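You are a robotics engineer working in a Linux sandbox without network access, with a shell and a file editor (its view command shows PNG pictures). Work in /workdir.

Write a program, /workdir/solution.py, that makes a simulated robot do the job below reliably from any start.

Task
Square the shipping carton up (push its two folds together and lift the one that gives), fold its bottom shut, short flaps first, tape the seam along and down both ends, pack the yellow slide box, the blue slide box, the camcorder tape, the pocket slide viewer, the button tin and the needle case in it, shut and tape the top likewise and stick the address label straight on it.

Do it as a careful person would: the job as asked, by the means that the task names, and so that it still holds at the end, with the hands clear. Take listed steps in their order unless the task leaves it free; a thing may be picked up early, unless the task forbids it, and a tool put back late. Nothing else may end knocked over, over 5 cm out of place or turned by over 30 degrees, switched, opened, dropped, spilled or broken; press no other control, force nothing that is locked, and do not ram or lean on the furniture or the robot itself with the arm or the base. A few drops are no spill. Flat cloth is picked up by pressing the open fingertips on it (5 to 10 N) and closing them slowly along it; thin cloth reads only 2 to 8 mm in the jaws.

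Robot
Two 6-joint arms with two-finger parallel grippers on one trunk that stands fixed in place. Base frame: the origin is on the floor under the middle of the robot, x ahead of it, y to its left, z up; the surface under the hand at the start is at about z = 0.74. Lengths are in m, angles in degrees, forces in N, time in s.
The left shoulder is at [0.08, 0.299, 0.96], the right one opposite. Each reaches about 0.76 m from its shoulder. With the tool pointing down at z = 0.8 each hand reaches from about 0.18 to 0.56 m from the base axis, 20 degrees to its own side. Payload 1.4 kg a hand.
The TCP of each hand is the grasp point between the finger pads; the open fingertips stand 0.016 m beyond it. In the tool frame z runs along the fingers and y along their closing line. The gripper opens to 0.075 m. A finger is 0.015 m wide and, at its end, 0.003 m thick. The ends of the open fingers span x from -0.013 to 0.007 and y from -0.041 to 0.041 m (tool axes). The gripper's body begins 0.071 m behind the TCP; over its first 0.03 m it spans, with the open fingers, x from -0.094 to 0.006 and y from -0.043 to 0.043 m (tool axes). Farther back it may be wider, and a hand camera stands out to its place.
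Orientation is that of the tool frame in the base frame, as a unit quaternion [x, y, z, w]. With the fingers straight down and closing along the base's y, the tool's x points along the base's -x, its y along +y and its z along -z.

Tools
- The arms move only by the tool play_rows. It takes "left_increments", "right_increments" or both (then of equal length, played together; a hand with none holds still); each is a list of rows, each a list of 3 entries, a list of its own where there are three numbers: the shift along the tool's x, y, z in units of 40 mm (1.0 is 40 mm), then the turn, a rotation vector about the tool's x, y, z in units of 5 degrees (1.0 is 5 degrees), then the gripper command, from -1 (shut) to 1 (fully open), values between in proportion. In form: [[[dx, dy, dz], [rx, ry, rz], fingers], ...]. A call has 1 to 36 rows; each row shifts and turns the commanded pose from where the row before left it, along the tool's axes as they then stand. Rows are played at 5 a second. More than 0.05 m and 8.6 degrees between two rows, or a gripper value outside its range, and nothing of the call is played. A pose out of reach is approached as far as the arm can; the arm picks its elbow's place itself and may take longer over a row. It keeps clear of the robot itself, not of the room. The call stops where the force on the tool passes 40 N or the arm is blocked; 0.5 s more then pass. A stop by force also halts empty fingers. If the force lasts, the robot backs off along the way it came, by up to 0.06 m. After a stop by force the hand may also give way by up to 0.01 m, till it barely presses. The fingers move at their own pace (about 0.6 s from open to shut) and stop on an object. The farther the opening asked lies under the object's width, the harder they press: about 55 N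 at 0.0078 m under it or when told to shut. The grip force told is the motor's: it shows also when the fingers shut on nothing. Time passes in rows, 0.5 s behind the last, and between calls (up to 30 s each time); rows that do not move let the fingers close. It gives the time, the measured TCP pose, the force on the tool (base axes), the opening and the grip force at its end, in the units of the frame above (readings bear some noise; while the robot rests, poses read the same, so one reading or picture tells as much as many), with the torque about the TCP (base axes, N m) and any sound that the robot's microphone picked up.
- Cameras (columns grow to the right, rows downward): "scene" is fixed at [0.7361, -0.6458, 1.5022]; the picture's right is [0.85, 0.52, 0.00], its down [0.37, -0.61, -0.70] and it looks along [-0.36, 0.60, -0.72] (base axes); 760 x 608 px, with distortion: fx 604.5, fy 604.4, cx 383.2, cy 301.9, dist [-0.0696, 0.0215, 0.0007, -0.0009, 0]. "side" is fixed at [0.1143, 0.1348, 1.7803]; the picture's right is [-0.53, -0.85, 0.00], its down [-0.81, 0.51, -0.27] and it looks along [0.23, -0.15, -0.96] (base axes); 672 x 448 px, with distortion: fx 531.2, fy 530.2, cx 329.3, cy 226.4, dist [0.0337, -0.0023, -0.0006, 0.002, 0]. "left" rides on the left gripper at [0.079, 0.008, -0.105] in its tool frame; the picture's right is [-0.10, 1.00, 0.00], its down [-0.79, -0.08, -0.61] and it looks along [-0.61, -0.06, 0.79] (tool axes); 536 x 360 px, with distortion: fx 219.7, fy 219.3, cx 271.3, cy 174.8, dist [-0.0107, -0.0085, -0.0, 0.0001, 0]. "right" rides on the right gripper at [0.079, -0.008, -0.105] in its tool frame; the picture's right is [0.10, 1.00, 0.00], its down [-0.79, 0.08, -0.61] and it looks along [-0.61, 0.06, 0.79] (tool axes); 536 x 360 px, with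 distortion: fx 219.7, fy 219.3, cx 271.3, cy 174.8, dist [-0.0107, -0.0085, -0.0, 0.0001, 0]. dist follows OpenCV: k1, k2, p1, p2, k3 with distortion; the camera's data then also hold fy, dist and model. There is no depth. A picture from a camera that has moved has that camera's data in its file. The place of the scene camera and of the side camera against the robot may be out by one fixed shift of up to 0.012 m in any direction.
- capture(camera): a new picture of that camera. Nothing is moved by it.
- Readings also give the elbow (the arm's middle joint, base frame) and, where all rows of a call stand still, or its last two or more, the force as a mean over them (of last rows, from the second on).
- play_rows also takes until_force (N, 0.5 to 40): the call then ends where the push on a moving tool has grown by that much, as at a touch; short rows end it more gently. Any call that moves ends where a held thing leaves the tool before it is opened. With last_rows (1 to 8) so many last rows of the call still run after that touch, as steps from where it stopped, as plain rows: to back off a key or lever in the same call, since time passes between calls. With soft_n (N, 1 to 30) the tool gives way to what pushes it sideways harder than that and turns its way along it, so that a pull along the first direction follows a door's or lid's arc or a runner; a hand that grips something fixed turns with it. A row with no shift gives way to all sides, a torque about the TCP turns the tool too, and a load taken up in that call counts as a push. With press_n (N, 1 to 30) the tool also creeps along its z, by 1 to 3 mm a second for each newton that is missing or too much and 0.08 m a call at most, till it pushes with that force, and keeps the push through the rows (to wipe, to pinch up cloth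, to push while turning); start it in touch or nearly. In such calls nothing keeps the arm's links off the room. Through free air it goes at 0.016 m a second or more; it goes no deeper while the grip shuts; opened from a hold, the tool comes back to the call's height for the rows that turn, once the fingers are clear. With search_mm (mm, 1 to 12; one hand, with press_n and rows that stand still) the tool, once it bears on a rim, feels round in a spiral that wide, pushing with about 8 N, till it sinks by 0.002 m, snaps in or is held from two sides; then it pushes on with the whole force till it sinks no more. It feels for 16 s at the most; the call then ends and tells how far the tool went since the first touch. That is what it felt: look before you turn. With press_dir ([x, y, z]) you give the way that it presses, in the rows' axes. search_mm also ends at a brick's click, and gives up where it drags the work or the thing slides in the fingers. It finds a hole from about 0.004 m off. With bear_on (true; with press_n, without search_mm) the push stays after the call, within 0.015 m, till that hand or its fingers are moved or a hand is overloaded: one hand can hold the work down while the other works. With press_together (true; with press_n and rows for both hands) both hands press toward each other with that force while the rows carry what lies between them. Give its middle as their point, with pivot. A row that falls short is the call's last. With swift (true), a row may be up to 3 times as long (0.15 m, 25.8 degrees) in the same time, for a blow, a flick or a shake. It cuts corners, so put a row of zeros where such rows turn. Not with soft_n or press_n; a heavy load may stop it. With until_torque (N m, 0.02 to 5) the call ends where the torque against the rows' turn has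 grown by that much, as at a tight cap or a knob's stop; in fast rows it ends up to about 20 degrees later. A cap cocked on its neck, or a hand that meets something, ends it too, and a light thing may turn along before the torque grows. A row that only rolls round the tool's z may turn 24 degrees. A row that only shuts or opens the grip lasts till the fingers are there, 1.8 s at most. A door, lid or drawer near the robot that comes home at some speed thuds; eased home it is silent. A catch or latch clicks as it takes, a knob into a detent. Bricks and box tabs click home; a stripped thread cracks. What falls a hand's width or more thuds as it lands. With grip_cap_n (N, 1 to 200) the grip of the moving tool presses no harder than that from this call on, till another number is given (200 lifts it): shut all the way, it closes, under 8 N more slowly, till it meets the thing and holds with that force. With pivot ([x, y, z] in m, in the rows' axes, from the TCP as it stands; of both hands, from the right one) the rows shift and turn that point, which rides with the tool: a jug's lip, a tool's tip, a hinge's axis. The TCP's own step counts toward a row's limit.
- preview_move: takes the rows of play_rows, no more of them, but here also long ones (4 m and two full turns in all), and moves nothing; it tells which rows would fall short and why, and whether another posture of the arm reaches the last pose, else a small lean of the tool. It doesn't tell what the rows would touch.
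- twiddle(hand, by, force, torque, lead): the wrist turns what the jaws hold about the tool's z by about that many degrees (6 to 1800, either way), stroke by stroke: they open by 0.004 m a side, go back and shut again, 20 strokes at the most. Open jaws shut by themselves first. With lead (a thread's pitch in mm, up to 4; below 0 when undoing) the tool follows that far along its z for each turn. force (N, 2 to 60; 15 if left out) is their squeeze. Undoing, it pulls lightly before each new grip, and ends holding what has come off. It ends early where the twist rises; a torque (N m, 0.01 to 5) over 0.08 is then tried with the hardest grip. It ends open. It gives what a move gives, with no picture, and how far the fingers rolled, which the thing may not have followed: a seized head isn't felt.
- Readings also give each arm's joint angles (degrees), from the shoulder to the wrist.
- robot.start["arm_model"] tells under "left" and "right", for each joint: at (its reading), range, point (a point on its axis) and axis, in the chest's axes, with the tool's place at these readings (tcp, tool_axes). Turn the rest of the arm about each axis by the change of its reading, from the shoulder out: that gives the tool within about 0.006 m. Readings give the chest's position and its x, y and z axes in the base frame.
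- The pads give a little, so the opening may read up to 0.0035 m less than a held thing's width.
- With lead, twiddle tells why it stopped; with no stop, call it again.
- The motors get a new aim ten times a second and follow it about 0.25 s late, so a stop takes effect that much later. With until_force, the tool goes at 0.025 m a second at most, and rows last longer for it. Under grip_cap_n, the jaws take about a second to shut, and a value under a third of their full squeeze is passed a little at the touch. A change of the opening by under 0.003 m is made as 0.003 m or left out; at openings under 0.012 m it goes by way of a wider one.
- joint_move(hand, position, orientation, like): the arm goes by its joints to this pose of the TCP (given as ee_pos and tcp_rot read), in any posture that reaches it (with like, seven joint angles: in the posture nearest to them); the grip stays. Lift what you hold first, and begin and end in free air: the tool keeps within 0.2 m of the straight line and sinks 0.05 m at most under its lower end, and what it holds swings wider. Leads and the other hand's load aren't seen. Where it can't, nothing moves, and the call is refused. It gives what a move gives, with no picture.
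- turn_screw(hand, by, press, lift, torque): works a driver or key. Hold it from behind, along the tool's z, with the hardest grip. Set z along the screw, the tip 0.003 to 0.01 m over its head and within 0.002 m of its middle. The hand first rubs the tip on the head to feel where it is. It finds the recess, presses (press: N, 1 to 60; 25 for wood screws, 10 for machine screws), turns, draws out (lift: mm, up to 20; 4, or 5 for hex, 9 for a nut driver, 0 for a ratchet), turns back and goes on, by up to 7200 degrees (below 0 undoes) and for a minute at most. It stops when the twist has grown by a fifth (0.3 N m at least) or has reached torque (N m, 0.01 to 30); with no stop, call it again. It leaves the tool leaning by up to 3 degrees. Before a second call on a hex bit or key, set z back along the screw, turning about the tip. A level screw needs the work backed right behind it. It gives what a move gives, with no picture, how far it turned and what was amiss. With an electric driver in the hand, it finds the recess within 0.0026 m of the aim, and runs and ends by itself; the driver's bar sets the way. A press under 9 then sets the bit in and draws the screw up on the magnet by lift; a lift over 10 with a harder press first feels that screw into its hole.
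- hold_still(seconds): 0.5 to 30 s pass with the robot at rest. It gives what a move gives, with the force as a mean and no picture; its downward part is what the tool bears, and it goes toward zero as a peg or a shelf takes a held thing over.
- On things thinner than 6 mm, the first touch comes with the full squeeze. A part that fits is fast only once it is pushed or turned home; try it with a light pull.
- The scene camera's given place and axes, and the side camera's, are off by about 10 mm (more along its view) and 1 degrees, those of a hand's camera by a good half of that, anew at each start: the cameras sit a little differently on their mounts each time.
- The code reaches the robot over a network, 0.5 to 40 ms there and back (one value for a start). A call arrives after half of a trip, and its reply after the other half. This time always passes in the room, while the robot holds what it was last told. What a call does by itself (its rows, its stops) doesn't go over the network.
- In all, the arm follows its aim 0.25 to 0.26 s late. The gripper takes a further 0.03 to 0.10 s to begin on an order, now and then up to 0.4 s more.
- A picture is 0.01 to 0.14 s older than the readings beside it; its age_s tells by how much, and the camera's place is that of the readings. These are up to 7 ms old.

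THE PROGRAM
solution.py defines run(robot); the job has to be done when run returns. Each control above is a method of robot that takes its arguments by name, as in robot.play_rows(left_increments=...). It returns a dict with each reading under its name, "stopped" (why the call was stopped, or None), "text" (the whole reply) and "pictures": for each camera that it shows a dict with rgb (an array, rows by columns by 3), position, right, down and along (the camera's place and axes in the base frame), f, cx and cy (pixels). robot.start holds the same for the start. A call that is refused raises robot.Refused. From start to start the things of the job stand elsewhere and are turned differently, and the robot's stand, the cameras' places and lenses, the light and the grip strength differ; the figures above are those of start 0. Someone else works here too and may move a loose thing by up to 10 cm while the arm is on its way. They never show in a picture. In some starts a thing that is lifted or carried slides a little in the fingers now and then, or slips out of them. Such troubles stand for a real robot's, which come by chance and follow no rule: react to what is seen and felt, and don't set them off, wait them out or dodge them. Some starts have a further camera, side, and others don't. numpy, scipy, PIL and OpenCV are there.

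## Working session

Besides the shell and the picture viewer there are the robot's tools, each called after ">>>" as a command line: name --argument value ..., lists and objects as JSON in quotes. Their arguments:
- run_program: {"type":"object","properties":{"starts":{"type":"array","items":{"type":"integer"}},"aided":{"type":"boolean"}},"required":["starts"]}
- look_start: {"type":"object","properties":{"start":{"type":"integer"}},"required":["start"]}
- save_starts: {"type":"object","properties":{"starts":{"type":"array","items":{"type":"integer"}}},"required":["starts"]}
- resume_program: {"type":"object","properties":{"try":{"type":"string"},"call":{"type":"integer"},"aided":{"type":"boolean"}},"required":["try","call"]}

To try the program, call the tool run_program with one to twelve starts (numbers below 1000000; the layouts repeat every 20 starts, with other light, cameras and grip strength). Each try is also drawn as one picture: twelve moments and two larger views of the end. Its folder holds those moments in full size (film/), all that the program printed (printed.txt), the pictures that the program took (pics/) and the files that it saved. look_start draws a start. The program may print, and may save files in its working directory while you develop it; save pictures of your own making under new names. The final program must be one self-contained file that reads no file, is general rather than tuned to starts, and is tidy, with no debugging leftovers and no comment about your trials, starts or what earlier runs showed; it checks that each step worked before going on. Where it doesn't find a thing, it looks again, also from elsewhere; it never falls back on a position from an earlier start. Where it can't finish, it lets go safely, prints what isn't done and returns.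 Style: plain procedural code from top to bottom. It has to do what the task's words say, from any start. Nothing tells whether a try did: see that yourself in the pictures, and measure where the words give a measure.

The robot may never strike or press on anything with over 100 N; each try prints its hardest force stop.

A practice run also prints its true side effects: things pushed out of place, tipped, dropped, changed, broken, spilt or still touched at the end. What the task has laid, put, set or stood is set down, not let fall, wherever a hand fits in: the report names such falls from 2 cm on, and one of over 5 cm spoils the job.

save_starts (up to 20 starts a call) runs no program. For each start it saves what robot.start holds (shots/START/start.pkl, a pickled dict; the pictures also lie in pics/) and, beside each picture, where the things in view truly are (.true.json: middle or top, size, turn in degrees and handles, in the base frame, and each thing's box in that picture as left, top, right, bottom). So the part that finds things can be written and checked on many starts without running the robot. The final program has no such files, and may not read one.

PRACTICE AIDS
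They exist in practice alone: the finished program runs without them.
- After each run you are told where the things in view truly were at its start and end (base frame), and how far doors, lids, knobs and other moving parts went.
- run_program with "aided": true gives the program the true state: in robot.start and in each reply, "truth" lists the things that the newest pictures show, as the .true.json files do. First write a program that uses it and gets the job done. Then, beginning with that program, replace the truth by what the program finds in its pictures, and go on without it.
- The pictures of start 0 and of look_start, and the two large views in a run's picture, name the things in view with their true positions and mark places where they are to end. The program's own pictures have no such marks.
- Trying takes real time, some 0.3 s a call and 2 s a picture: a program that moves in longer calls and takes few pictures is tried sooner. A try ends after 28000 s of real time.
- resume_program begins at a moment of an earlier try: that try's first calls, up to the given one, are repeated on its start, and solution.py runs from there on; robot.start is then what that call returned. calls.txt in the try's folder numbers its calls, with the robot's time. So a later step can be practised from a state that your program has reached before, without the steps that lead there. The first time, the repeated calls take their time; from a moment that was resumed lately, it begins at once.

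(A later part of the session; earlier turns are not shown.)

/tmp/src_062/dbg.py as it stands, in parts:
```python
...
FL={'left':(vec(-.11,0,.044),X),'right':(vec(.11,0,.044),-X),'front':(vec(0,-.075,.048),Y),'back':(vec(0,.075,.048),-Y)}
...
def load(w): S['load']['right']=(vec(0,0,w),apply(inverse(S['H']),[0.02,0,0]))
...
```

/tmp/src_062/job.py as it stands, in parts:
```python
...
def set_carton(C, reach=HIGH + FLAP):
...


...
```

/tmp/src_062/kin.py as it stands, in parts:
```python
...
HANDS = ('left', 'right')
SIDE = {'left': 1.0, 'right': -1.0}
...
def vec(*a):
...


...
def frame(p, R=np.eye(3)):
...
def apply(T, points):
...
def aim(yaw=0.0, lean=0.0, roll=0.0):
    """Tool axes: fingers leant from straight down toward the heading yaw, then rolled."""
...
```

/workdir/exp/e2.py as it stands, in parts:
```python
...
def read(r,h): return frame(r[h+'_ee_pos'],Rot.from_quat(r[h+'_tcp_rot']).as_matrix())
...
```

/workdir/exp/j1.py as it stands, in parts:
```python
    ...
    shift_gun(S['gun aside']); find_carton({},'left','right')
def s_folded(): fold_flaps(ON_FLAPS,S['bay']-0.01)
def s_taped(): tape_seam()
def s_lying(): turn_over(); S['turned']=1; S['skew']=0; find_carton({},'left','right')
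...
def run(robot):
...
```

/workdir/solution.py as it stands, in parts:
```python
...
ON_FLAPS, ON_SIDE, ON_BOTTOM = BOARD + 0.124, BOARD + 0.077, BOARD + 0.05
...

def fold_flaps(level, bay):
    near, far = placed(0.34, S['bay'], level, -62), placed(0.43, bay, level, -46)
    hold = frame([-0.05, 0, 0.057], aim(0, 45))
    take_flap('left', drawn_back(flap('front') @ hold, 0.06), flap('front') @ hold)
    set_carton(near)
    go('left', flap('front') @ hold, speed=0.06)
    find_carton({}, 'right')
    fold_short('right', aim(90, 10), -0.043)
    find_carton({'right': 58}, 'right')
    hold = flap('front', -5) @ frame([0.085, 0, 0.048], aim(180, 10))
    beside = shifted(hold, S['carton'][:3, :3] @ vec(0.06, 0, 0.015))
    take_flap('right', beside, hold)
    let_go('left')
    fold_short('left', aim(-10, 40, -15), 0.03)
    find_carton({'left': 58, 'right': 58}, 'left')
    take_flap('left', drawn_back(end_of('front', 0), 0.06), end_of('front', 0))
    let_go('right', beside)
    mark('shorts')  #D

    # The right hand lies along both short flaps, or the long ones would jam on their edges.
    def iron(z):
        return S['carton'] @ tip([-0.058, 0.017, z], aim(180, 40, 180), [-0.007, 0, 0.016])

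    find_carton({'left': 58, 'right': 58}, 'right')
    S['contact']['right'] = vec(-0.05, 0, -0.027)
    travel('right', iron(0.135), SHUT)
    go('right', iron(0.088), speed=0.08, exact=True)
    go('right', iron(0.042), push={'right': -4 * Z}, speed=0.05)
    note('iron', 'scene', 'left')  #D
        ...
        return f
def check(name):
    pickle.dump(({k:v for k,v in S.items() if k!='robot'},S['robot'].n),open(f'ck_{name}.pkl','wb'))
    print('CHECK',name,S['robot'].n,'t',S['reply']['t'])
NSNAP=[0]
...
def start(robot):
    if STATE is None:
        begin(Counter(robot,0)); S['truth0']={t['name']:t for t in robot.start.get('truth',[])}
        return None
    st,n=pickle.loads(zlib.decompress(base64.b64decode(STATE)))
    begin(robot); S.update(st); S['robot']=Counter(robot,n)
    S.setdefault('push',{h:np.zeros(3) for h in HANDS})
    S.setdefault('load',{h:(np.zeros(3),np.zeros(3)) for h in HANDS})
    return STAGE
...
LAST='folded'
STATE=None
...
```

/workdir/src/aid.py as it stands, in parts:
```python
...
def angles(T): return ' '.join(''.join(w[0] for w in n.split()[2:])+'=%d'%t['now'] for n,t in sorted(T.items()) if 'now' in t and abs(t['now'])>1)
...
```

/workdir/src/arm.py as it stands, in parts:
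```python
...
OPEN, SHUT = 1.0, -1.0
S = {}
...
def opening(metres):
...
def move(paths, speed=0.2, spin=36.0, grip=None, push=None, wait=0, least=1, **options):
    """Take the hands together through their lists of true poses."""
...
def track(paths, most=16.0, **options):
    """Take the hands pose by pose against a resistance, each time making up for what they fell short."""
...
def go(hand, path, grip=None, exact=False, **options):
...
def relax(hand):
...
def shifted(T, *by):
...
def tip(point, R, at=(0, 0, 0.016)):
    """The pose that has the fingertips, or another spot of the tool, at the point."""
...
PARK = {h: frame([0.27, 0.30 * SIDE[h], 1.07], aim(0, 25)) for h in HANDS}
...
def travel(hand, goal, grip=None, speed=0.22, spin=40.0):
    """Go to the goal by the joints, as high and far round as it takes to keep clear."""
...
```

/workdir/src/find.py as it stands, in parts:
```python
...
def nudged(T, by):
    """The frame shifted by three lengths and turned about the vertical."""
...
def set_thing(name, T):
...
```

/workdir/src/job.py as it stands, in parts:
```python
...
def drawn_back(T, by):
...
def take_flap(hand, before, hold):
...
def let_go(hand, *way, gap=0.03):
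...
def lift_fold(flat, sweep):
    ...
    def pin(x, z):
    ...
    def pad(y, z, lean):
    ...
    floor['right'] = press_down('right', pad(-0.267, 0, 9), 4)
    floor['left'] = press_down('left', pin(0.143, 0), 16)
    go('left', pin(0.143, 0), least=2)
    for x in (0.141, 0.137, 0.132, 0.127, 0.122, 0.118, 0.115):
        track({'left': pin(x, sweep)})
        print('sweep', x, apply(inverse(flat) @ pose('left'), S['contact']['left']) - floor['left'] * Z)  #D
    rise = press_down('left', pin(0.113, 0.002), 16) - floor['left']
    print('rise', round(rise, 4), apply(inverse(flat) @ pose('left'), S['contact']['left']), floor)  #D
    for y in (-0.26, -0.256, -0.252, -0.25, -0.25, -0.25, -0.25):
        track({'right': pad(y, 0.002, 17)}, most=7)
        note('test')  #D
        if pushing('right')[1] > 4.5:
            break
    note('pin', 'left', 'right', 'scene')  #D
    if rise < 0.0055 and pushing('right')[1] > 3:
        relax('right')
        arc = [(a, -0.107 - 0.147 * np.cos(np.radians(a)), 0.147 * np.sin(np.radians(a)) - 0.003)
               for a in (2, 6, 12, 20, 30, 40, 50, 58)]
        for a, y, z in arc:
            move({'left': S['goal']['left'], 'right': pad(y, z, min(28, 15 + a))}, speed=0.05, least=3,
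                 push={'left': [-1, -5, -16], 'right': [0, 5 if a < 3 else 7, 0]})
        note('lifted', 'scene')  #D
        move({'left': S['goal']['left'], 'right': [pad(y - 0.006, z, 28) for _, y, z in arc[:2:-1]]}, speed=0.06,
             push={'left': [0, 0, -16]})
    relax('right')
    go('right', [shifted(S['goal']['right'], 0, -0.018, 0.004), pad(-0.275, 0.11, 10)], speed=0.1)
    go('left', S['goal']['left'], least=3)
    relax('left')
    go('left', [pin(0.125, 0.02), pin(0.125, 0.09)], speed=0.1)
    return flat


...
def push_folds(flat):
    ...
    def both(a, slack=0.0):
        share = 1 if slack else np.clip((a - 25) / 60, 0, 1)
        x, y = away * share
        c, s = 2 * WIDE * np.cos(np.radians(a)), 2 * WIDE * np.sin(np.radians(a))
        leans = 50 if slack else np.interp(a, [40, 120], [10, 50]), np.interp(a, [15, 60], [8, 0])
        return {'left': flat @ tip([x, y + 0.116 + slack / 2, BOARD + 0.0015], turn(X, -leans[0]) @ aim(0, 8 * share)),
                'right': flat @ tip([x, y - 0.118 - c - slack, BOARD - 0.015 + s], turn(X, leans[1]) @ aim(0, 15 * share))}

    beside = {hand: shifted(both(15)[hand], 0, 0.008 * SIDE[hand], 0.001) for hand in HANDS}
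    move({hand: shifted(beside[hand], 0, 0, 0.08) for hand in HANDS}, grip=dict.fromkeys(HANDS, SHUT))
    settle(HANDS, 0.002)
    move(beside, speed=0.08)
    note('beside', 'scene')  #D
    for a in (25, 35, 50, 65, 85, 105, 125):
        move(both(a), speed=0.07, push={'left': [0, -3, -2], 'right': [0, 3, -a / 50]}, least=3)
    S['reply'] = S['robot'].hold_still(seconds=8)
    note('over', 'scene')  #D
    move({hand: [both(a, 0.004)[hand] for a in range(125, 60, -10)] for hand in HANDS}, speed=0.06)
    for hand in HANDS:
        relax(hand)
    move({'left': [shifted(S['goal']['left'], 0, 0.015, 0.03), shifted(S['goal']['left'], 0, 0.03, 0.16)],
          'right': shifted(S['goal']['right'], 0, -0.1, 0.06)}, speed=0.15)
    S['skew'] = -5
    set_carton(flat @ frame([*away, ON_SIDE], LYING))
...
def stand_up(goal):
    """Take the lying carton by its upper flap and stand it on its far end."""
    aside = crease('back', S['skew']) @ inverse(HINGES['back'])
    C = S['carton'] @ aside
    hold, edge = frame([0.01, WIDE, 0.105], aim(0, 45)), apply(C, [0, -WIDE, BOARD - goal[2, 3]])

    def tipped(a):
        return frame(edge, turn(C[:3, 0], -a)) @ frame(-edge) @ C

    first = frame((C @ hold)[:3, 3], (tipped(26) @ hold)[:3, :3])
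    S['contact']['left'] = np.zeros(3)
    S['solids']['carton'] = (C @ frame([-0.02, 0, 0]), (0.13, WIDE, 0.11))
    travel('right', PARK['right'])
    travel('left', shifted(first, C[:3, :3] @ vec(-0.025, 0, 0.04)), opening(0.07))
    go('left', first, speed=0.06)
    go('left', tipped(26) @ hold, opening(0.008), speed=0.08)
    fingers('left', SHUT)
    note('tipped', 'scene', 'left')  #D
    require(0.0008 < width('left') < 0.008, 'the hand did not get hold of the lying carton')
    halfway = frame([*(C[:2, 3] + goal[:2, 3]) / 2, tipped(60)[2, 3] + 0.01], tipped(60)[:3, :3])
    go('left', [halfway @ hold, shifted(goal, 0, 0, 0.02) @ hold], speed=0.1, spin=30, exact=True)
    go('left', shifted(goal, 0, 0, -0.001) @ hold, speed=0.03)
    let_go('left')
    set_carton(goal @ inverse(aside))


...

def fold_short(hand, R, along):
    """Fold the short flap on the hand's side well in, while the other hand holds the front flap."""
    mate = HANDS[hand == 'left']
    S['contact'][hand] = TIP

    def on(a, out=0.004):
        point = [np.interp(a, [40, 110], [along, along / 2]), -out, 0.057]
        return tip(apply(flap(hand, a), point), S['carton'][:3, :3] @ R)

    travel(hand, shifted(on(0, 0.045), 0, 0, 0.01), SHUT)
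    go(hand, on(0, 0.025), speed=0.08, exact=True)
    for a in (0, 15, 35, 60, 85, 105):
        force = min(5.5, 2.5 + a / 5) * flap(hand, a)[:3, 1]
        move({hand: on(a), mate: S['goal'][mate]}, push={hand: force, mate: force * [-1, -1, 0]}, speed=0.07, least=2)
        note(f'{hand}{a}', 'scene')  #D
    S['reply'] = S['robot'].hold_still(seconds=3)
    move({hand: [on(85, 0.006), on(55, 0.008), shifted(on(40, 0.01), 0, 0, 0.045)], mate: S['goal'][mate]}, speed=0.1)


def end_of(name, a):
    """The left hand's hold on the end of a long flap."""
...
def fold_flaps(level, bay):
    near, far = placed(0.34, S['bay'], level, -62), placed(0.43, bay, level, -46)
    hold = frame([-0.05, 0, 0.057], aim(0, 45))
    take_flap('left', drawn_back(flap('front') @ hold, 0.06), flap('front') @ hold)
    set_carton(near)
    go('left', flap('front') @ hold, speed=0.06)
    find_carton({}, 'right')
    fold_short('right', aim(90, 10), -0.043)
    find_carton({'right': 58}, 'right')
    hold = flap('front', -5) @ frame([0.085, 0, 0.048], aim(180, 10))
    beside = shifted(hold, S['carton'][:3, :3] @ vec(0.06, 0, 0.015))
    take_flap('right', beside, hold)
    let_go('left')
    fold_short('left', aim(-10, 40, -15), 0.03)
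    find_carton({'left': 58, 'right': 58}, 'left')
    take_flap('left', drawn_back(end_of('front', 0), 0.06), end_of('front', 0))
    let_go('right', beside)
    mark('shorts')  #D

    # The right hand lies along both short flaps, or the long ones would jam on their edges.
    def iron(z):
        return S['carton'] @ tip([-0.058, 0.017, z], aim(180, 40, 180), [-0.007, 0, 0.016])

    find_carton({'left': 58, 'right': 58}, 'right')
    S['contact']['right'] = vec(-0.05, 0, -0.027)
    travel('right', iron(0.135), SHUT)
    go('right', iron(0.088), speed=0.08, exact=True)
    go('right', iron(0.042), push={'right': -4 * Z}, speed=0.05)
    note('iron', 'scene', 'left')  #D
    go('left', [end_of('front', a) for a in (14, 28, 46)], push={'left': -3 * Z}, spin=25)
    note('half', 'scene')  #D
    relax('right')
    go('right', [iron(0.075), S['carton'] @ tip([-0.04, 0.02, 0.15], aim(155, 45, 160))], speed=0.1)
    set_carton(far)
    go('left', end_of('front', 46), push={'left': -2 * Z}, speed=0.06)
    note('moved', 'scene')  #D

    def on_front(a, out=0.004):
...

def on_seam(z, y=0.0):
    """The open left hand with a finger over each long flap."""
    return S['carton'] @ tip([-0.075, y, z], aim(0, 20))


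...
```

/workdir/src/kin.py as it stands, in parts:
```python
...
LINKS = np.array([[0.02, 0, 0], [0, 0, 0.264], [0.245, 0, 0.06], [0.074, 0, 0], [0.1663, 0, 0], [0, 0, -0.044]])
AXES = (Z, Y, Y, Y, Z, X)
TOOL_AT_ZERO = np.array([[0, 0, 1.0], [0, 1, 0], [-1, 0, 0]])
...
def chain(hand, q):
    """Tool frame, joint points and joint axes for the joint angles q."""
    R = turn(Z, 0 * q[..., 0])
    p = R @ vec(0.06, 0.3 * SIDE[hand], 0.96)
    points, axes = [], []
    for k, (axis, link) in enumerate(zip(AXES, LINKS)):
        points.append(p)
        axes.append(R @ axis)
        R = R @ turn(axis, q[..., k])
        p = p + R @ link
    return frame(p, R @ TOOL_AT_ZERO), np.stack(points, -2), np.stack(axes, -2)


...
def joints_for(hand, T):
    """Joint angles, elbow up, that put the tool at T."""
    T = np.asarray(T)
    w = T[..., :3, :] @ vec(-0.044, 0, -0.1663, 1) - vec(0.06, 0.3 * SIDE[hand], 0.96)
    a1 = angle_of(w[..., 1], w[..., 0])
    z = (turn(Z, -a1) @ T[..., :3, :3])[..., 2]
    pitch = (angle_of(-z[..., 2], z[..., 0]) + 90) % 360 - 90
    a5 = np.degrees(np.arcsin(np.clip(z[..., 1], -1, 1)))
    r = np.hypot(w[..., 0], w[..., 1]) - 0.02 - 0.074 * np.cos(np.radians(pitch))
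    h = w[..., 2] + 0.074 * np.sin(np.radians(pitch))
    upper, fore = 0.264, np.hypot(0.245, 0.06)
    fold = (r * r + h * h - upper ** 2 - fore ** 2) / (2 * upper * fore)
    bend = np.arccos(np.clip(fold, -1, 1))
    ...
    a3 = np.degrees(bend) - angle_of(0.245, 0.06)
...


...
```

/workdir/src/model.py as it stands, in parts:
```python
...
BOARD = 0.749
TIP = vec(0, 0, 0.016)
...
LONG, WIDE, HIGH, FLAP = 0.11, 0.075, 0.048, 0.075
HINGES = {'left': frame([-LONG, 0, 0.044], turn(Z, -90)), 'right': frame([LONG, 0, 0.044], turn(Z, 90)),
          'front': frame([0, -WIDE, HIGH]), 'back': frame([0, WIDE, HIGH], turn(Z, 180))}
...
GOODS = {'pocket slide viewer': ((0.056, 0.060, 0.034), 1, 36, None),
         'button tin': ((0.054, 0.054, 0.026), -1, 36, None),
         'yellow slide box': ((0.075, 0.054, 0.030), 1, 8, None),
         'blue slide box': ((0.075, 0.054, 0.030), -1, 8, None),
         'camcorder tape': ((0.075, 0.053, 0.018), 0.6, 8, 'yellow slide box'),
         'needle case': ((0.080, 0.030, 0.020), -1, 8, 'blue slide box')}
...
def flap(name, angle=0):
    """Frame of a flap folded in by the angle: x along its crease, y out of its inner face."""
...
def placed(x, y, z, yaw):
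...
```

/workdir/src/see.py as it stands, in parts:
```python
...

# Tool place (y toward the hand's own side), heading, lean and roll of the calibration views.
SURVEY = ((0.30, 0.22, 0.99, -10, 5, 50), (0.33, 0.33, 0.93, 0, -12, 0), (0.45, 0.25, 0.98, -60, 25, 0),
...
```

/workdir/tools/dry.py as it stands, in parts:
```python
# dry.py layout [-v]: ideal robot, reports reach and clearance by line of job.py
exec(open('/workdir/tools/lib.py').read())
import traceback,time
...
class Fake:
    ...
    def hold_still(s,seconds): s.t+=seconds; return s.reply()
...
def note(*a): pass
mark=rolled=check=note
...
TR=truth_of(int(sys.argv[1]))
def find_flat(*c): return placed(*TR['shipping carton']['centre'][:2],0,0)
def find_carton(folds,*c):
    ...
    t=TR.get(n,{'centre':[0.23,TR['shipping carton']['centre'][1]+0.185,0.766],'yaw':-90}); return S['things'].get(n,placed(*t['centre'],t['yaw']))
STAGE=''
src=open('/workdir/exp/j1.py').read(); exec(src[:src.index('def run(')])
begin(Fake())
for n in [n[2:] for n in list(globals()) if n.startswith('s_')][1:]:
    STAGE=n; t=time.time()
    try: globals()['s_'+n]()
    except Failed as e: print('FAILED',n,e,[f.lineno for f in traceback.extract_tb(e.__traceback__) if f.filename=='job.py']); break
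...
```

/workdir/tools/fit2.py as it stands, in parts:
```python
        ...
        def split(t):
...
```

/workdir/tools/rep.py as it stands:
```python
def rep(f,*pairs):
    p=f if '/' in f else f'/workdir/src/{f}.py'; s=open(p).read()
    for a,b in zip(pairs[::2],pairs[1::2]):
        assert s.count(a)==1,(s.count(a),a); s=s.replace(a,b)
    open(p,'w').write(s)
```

View /workdir/v/m.png

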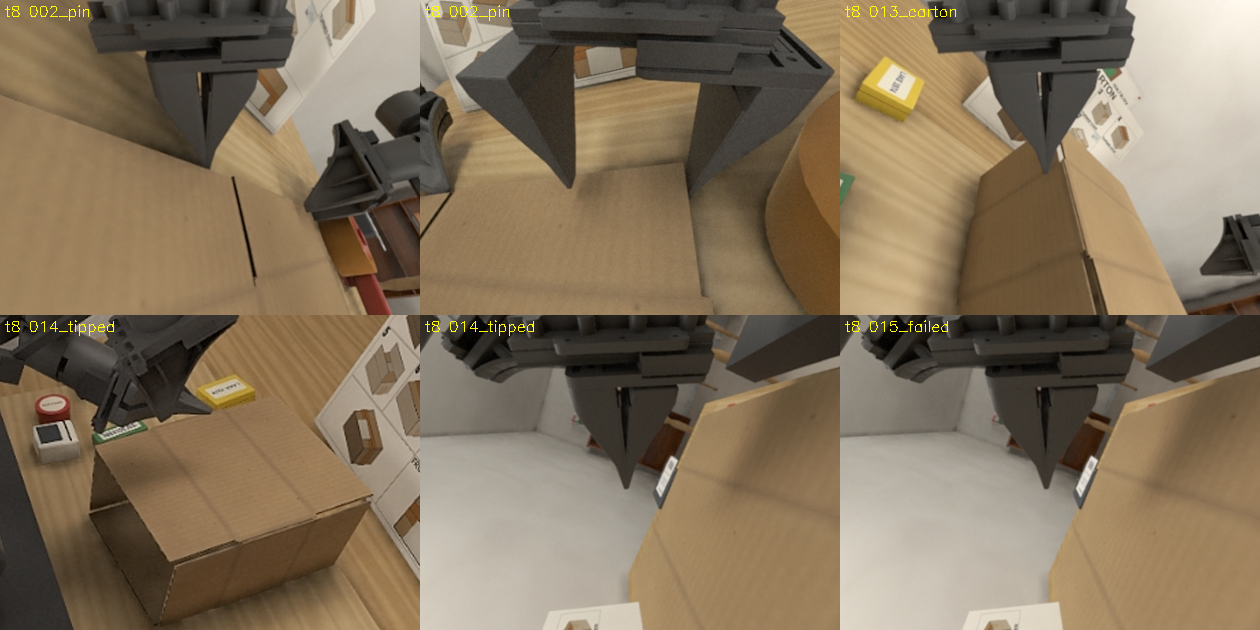

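```bash
cd /workdir && cat > /tmp/ed.py <<'E'
import sys; sys.path.insert(0,'/workdir/tools')
from rep import rep
rep('kin',"AXES = (Z","SHOULDERS = {hand: np.array([0.06, 0.3 * SIDE[hand], 0.96]) for hand in HANDS}\nAXES = (Z",
"p = R @ vec(0.06, 0.3 * SIDE[hand], 0.96)","p = R @ SHOULDERS[hand]","- vec(0.06, 0.3 * SIDE[hand], 0.96)","- SHOULDERS[hand]")
rep('job',"""    for y in (-0.26, -0.256, -0.252, -0.25, -0.25, -0.25, -0.25):
        track({'right': pad(y, 0.002, 17)}, most=7)
        note('test')  #D
        if pushing('right')[1] > 4.5:
""","""    for y in (-0.258, -0.252, -0.247, -0.243, -0.241, -0.24, -0.24, -0.24):
        track({'right': pad(y, 0.002, 17)}, most=7)
        if pushing('right')[1] > 4:
""","note('pin', 'left', 'right', 'scene')","note('pin', 'left', 'scene')",
"""    go('left', [pin(0.125, 0.02), pin(0.125, 0.09)], speed=0.1)
""","""    go('left', [pin(0.125, 0.02), pin(0.125, 0.09)], speed=0.1)
    raise_frame(BOARD - 0.001 - min(np.mean(list(floor.values())), floor['left'] + 0.001))
""",
"""        c, s = 2 * WIDE * np.cos(np.radians(a)), 2 * WIDE * np.sin(np.radians(a))
""","""        c, s = np.cos(np.radians(a)), np.sin(np.radians(a))
        out, up = max(0.15 * c, 0.122 * c), min(0.15 * s - 0.016, 0.122 * s)
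""","[x, y - 0.118 - c - slack, BOARD - 0.015 + s]","[x, y - 0.118 - out - slack, BOARD + up]",
"85, 105, 125):","85, 105, 127):","hold_still(seconds=8)","hold_still(seconds=4)",
"""(0.13, WIDE, 0.11))
    travel('right', PARK['right'])
    travel('left', shifted(first, C[:3, :3] @ vec(-0.025, 0, 0.04)), opening(0.07))
    go('left', first, speed=0.06)
""","""(0.13, WIDE, HIGH + FLAP))
    before = shifted(first, C[:3, :3] @ vec(-0.025, 0, 0.04))
    travel('right', PARK['right'])
    travel('left', shifted(before, 0.01, 0, 0.065), opening(0.07))
    go('left', [shifted(before, 0, 0, 0.045), before, first], speed=0.06)
""",
"fold_short('right', aim(90, 10), -0.043)","fold_short('right', aim(90, 6), -0.053)",
"aim(-10, 40, -15), 0.03)","aim(-10, 40, -15), 0.03)",
"    for a in (0, 15, 35, 60, 85, 105):\n","    for a in (0, 15, 35, 60, 85, most):\n","def fold_short(hand, R, along):","def fold_short(hand, R, along, most):",
"-0.053)","-0.053, 114)","aim(-10, 40, -15), 0.03)","aim(-10, 40, -15), 0.03, 100)",
"        note(f'{hand}{a}', 'scene')  #D","        a in (15, 60, most) and note(f'{hand}{a}', 'scene')  #D")
s=open('/workdir/src/job.py').read()
a=s.index("    go('left', [end_of('front', a) for a in (14, 28, 46)]"); b=s.index('def on_seam(')
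s=s[:a]+'''    bend('front', (14, 28, 46), 5)
    relax('right')
    go('right', [iron(0.075), S['carton'] @ tip([-0.04, 0.02, 0.15], aim(155, 45, 160))], speed=0.1)
    set_carton(far)
    go('left', end_of('front', 46), push={'left': -2 * Z}, speed=0.06)
    mark('moved')  #D
    fold_long()


def bend(name, angles, force):
    """Fold the long flap that the left hand holds, bearing down so that the carton does not tip."""
    go('left', [end_of(name, a) for a in angles], push={'left': -force * Z}, spin=25)
    note(f'{name}{angles[-1]}', 'scene')  #D


def on_long(name, a, out=0.004):
    point = [0.05 if name == 'front' else -0.05, -out, 0.052]
    return tip(apply(flap(name, a), point), S['carton'][:3, :3] @ aim(90, 35))


def press_long(name):
    """The right fingertips take the long flap over from the left hand and press it flat."""
    go('right', shifted(on_long(name, 68), 0, 0, 0.012), speed=0.08, exact=True)
    go('right', on_long(name, 68), speed=0.04)
    move({'left': S['goal']['left'], 'right': on_long(name, 70)}, push={'right': -8 * Z}, least=4)
    note('shared', 'scene')  #D
    let_go('left', gap=0.022)
    note('alone', 'scene')  #D
    go('right', on_long(name, 90, 0.002), push={'right': -15 * Z}, speed=0.02)
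    note('flat', 'scene')  #D


def fold_long():
    S['contact']['right'] = TIP
    travel('right', on_long('front', 46, 0.05))
    find_carton({'left': 88, 'right': 88, 'front': 44}, 'right')
    bend('front', (46,), 7)
    bend('front', (58, 70), 8)
    press_long('front')
    find_carton({'left': 90, 'right': 90, 'front': 90}, 'left')
    take_flap('left', drawn_back(end_of('back', 0), 0.06), end_of('back', 0))
    bend('back', (14, 28, 46), 6)
    bend('back', (58, 70), 8)
    go('right', [on_long('front', 65), on_long('front', 60, 0.025)], speed=0.06)
    go('right', shifted(on_long('back', 68), 0, 0, 0.05), speed=0.08)
    press_long('back')
    S['contact']['left'] = TIP
    set_carton(S['carton'], 0.1)
    travel('left', on_seam(0.13), OPEN)
    go('right', [on_long('back', 65), on_long('back', 60, 0.025), shifted(on_long('back', 60), 0, 0, 0.07)], speed=0.06)
    travel('right', PARK['right'])
    find_carton({'left': 88, 'right': 88, 'front': 50, 'back': 50}, *HANDS)
    go('left', on_seam(0.1), speed=0.08, exact=True)
    go('left', on_seam(0.082), speed=0.04)
    go('left', on_seam(0.049), push={'left': -22 * Z}, speed=0.02)
    note('seam', 'scene')  #D
    find_carton(dict.fromkeys(HINGES, 90), *HANDS)


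'''+s[b:]
s=s.replace("def on_seam(z, y=0.0):","def on_seam(z):").replace("tip([-0.075, y, z], aim(0, 20))","tip([-0.075, 0, z], aim(0, np.interp(S['carton'][1, 3], [-0.13, -0.05], [30, 20])))")
open('/workdir/src/job.py','w').write(s)
rep('see','''# Tool place (y''','''def raise_frame(by):
    """Shift the arms and the scene camera together, as a touch on the board tells."""
    for place in (*SHOULDERS.values(), S['mount']['scene'][:3, 3]):
        place[2] += by


# Tool place (y''')
s=open('/workdir/tools/dry.py').read()
a=s.index('def find_flat'); b=s.index("STAGE=''")
s=s[:a]+'''FL=placed(*TR['shipping carton']['centre'][:2],0,0)
def find_flat(f): S['skew']+=6; return f
def raise_frame(b): pass
def pushing(h): return vec(5,5,-5)
def find_carton(folds,*c,**k):
    set_carton(S['carton'],HIGH+FLAP*np.cos(np.radians(min(folds.get(n,0) for n in HINGES))))
    if folds: S['skew']=0
    return {n:folds.get(n,0) for n in HINGES}
def find(n,h): set_thing(n,S['things'][n]); return S['things'][n]
def find_gun_in_hand(): return S['gun hold']
def survey(): pass
def calibrate(p): pass
def find_all(p):
    for n in GOODS:
        t=TR.get(n,{'centre':[0.23,FL[1,3]+0.185,0.766],'yaw':-90}); set_thing(n,placed(*t['centre'],t['yaw']))
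    set_thing('tape gun',FL@placed(0.041,-0.357,0.778,5)); set_thing('address label',FL@frame([0.107,-0.5,0.824])); return nudged(FL,vec(-0.006,0,0,float(os.environ.get('YAW',3))))
say=print
def print(*a): pass
'''+s[b:].replace("print(","say(").replace("n.startswith('s_')][1:]","n.startswith('s_')]")
open('/workdir/tools/dry.py','w').write(s.replace("exec(src[:src.index('def run(')])","exec(src[:src.index('def run(')].replace('survey.pkl','/dev/null'))"))
E
python3 /tmp/ed.py; for l in 8 14 5; do python3 tools/dry.py $l; done
```

```text
8 t 312 calls 201 [margin arms stand things carton]
   tube 103/67/43 [ 41 164 171  -4 999]
   tube 103/67/44 [ 44 164 171  -4 999]
   tube 103/76 [ 38 179 169  -6 999]
   tube 103/85 [ 18 161 128 -11 999]
   folded 239/27 [  4  73 198 163  23]
   folded 244/37 [  4 118 181 155 999]
   folded 253 [  4  64 201 203  21]
   taped 392/367 [ 26  15  46 191 999]
   taped 396/367 [ 24  11  38 133 999]
14 t 309 calls 201 [margin arms stand things carton]
   tube 103/67/43 [ 43 163 170  -3 999]
   tube 103/67/44 [ 46 163 170  -3 999]
   tube 103/76 [ 47 169 170  -8 999]
   tube 103/85 [ 32 123 151  -8 999]
   folded 239/27 [  4  76 199 163  23]
   folded 253 [  4  61 191 204  21]
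   taped 392/367 [ 35  15  38 245 999]
   taped 396/367 [ 26  11  30 196 999]
5 t 313 calls 201 [margin arms stand things carton]
   tube 103/67/43 [ 35 157 150  -1 999]
   tube 103/67/44 [ 39 159 150  -1 999]
   tube 103/76 [ 41 159 152  -5 999]
   tube 103/85 [ 33 113 155 -10 999]
   tube 106/127 [ 42 329  50  -5 999]
   tube 106/130 [ 38 179  47 -11 999]
   stood 159 [  4 296  20 131 999]
   folded 235/219 [  4  62 118 146 999]
   folded 239/27 [  4  78 199 159  23]
   folded 253 [  4  60 180 199  22]
   taped 392/367 [ 40  14  33 192 999]
   taped 396/367 [ 28  11  27 258 999]
```

```bash
cd /workdir && cat > /tmp/ed.py <<'E'
import sys; sys.path.insert(0,'/workdir/tools')
from rep import rep
rep('job','''def fold_flaps(level, bay):
    near, far = placed(0.34, S['bay'], level, -62), placed(0.43, bay, level, -46)
''','''def fold_shorts(near):
''','''    mark('shorts')  #D

    # The right hand lies along both short flaps, or the long ones would jam on their edges.
''','''

def start_long(far):
    """The right hand lies along both short flaps, or the first long one would jam on their edges."""
''','''    mark('moved')  #D
    fold_long()
''','')
rep('/workdir/exp/j1.py',"def s_folded(): fold_flaps(ON_FLAPS,S['bay']-0.01)\n","""def s_shorts(): fold_shorts(placed(0.34,S['bay'],ON_FLAPS,-62))
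def s_started(): start_long(placed(0.43,S['bay']-0.01,ON_FLAPS,-46))
def s_folded(): fold_long()
""")
rep('dbg',"def check(name):\n","def check(name):\n    S['shoulders']=SHOULDERS; S['nsnap']=NSNAP[0]\n",
"""    st,n=pickle.loads(zlib.decompress(base64.b64decode(STATE)))
""","""    st,n,STAGE=min(pickle.loads(zlib.decompress(base64.b64decode(STATE))),key=lambda s:abs(s[0]['reply']['t']-robot.start['t'])/1000+sum(abs(np.subtract(s[0]['reply'][k],robot.start[k])).sum() for k in('left_ee_pos','right_ee_pos')))
    SHOULDERS.update(st.get('shoulders',{})); NSNAP[0]=st.get('nsnap',0)
""")
open('/workdir/tools/mk.py','w').write('''# LAST=stage mk.py driver [run:ck[=stage] ...]
import sys,pickle,base64,zlib,os,glob
parts=['kin','arm','see','model','find','job','dbg','aid']
s=''.join(open(f'src/{p}.py').read() for p in parts)
s+=f"LAST={os.environ.get('LAST')!r}\\n"; states=[]
for a in sys.argv[2:]:
    r,ck=a.split(':'); ck,_,stage=ck.partition('='); d=(glob.glob(f'runs/{r}')+glob.glob(f'runs/{r}*'))[0]
    st,n=pickle.load(open(f'{d}/ck_{ck}.pkl','rb')); st['reply']={k:v for k,v in st['reply'].items() if k!='pictures'}
    states.append((st,n,stage or ck)); print('resume',d,n)
s+=f"STATE={base64.b64encode(zlib.compress(pickle.dumps(states))) if states else None!r}\\n"+open(sys.argv[1]).read()
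open('solution.py','w').write(s); compile(s,'solution.py','exec')
''')
E
python3 /tmp/ed.py; LAST=folded python3 tools/mk.py exp/j1.py 063_start14:aside 063_start1:aside 063_start9:shorts0=shorts 063_start8:tube
```

```text
resume runs/063_start14 150
resume runs/063_start1 156
resume runs/063_start9 229
resume runs/063_start8 200
```

>>> resume_program --try "063_start14" --call 150 --aided true

```text
start 14: the program ran to its end; ended at 347 s after 134 calls; force stops 0; side effects: keep carton back bottom is still touched; keep carton front bottom is still touched; picture: runs/064_start14/film.png
truly, at the start (base frame, m): shipping carton middle [0.313, 0.042, 0.751], turned -90.0 degrees; yellow slide box middle [0.533, 0.291, 0.762], turned 116.0 degrees; shipping carton inside top [0.271, 0.042, 0.827], turned -90.0 degrees; blue slide box middle [0.485, 0.381, 0.764], turned 169.0 degrees; camcorder tape middle [0.336, 0.228, 0.758], turned 0.0 degrees; pocket slide viewer middle [0.231, 0.227, 0.766], turned -90.0 degrees; button tin middle [0.268, 0.307, 0.762], turned -74.0 degrees; needle case middle [0.345, 0.374, 0.759], turned 103.0 degrees; address label middle [0.421, -0.457, 0.824], turned -90.0 degrees; shipping carton back bottom flap middle [0.227, -0.108, 0.76], turned to 0.0 degrees (shut 90.0, open 0.0); shipping carton back wall middle [0.314, -0.107, 0.76], turned to 178.0 degrees (shut 90.0, open 0.0); shipping carton front bottom flap middle [0.226, 0.042, 0.751], turned to 0.0 degrees (shut 90.0, open 0.0); packing board middle [0.343, -0.062, 0.744], turned -90.0 degrees; shipping carton left bottom flap middle [0.23, 0.077, 0.757], turned to 0.0 degrees (shut 90.0, open 0.0); shipping carton left wall middle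 [0.312, 0.078, 0.757], turned to 2.0 degrees (shut 90.0, open 0.0); shipping carton right bottom flap middle [0.232, -0.143, 0.753], turned to -0.0 degrees (shut 90.0, open 0.0)
truly, at the end (base frame, m): shipping carton middle [0.27, -0.173, 0.873], turned -56.0 degrees; yellow slide box middle [0.534, 0.291, 0.762], turned 115.0 degrees; shipping carton inside top [0.334, -0.131, 0.915], turned -56.0 degrees; blue slide box middle [0.485, 0.381, 0.764], turned 169.0 degrees; camcorder tape middle [0.336, 0.228, 0.758], turned 0.0 degrees; pocket slide viewer middle [0.231, 0.227, 0.766], turned -90.0 degrees; button tin middle [0.268, 0.307, 0.762], turned -74.0 degrees; needle case middle [0.345, 0.374, 0.759], turned 103.0 degrees; address label middle [0.421, -0.457, 0.824], turned -90.0 degrees; shipping carton left bottom flap middle [0.293, -0.069, 0.917], turned to 90.0 degrees (shut 90.0, open 0.0); shipping carton left wall middle [0.272, -0.038, 0.873], turned to 89.9 degrees (shut 90.0, open 0.0); shipping carton back bottom flap middle [0.366, -0.109, 0.924], turned to 85.2 degrees (shut 90.0, open 0.0); shipping carton front bottom flap middle [0.302, -0.152, 0.921], turned to 90.3 degrees (shut 90.0, open 0.0); shipping carton back wall middle [0.398, -0.088, 0.873], turned to 90.1 degrees (shut 90.0, open 0.0); shipping carton right bottom flap middle [0.375, -0.192, 0.917], turned to 90.0 degrees (shut 90.0, open 0.0); shipping carton left top flap middle [0.272, -0.038, 0.79], turned to 1.3 degrees (shut 90.0, open 0.0)
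truly, parts that move: shipping carton back bottom flap turns from 90 (shut) to 0 (open) degrees: 0 at the start, -19.2 to 85.2 on the way, 85.2 at the end; shipping carton back wall turns from 90 (shut) to 0 (open) degrees: 178 at the start, 45 to 178 on the way, 90.1 at the end; shipping carton front bottom flap turns from 90 (shut) to 0 (open) degrees: 0 at the start, -3.9 to 90.3 on the way, 90.3 at the end; shipping carton left bottom flap turns from 90 (shut) to 0 (open) degrees: 0 at the start, 0 to 115.7 on the way, 90 at the end; shipping carton left wall turns from 90 (shut) to 0 (open) degrees: 2 at the start, 2 to 135 on the way, 89.9 at the end; shipping carton right bottom flap turns from 90 (shut) to 0 (open) degrees: -0 at the start, -0 to 123.2 on the way, 90 at the end; shipping carton right wall turns from 90 (shut) to 0 (open) degrees: 2 at the start, 2 to 135 on the way, 89.9 at the end; shipping carton left top flap turns from 90 (shut) to 0 (open) degrees: 0 at the start, 0 to 3.1 on the way, 1.3 at the end
```

>>> resume_program --try "063_start9" --call 229 --aided true

```text
start 9: the program ran to its end; ended at 367 s after 78 calls; force stops 0; side effects: keep carton back bottom is still touched; keep carton front bottom is still touched; picture: runs/065_start9/film.png
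truly, at the start (base frame, m): shipping carton middle [0.31, 0.06, 0.751], turned -91.0 degrees; yellow slide box middle [0.472, 0.221, 0.764], turned -101.0 degrees; shipping carton inside top [0.268, 0.06, 0.827], turned -91.0 degrees; blue slide box middle [0.51, 0.383, 0.764], turned -109.0 degrees; camcorder tape middle [0.323, 0.24, 0.758], turned 172.0 degrees; pocket slide viewer middle [0.232, 0.246, 0.766], turned -91.0 degrees; button tin middle [0.234, 0.334, 0.762], turned -91.0 degrees; needle case middle [0.332, 0.409, 0.759], turned -121.0 degrees; address label middle [0.408, -0.441, 0.824], turned -91.0 degrees; shipping carton back bottom flap middle [0.222, -0.089, 0.76], turned to 0.0 degrees (shut 90.0, open 0.0); shipping carton back wall middle [0.308, -0.09, 0.76], turned to 178.0 degrees (shut 90.0, open 0.0); shipping carton front bottom flap middle [0.224, 0.061, 0.751], turned to 0.0 degrees (shut 90.0, open 0.0); shipping carton left bottom flap middle [0.228, 0.096, 0.757], turned to 0.0 degrees (shut 90.0, open 0.0); shipping carton left wall middle [0.31, 0.095, 0.757], turned to 2.0 degrees (shut 90.0, open 0.0); packing board middle [0.339, -0.045, 0.744], turned -91.0 degrees; shipping carton right bottom flap middle [0.225, -0.124, 0.753], turned to -0.0 degrees (shut 90.0, open 0.0)
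truly, at the end (base frame, m): shipping carton middle [0.232, -0.172, 0.873], turned -60.0 degrees; yellow slide box middle [0.472, 0.221, 0.764], turned -101.0 degrees; shipping carton inside top [0.299, -0.133, 0.915], turned -60.0 degrees; blue slide box middle [0.51, 0.383, 0.764], turned -109.0 degrees; camcorder tape middle [0.323, 0.24, 0.758], turned 172.0 degrees; pocket slide viewer middle [0.232, 0.246, 0.766], turned -91.0 degrees; button tin middle [0.234, 0.334, 0.762], turned -91.0 degrees; needle case middle [0.332, 0.409, 0.759], turned -121.0 degrees; address label middle [0.408, -0.441, 0.824], turned -91.0 degrees; shipping carton left bottom flap middle [0.262, -0.069, 0.917], turned to 90.0 degrees (shut 90.0, open 0.0); shipping carton left wall middle [0.243, -0.036, 0.873], turned to 90.0 degrees (shut 90.0, open 0.0); shipping carton back bottom flap middle [0.332, -0.114, 0.924], turned to 85.5 degrees (shut 90.0, open 0.0); shipping carton front bottom flap middle [0.265, -0.153, 0.921], turned to 90.3 degrees (shut 90.0, open 0.0); shipping carton back wall middle [0.365, -0.094, 0.873], turned to 90.0 degrees (shut 90.0, open 0.0); shipping carton left top flap middle [0.243, -0.036, 0.79], turned to -0.2 degrees (shut 90.0, open 0.0); shipping carton right bottom flap middle [0.336, -0.197, 0.917], turned to 90.0 degrees (shut 90.0, open 0.0)
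truly, parts that move: shipping carton back bottom flap turns from 90 (shut) to 0 (open) degrees: 0 at the start, -18.6 to 85.5 on the way, 85.5 at the end; shipping carton back wall turns from 90 (shut) to 0 (open) degrees: 178 at the start, 45 to 178 on the way, 90 at the end; shipping carton front bottom flap turns from 90 (shut) to 0 (open) degrees: 0 at the start, -4.9 to 90.3 on the way, 90.3 at the end; shipping carton left bottom flap turns from 90 (shut) to 0 (open) degrees: 0 at the start, 0 to 122.9 on the way, 90 at the end; shipping carton left wall turns from 90 (shut) to 0 (open) degrees: 2 at the start, 2 to 135 on the way, 90 at the end; shipping carton right bottom flap turns from 90 (shut) to 0 (open) degrees: -0 at the start, -0 to 103.4 on the way, 90 at the end; shipping carton right wall turns from 90 (shut) to 0 (open) degrees: 2 at the start, 2 to 135 on the way, 90.5 at the end; shipping carton left top flap turns from 90 (shut) to 0 (open) degrees: 0 at the start, -0.2 to 5.6 on the way, -0.2 at the end
```

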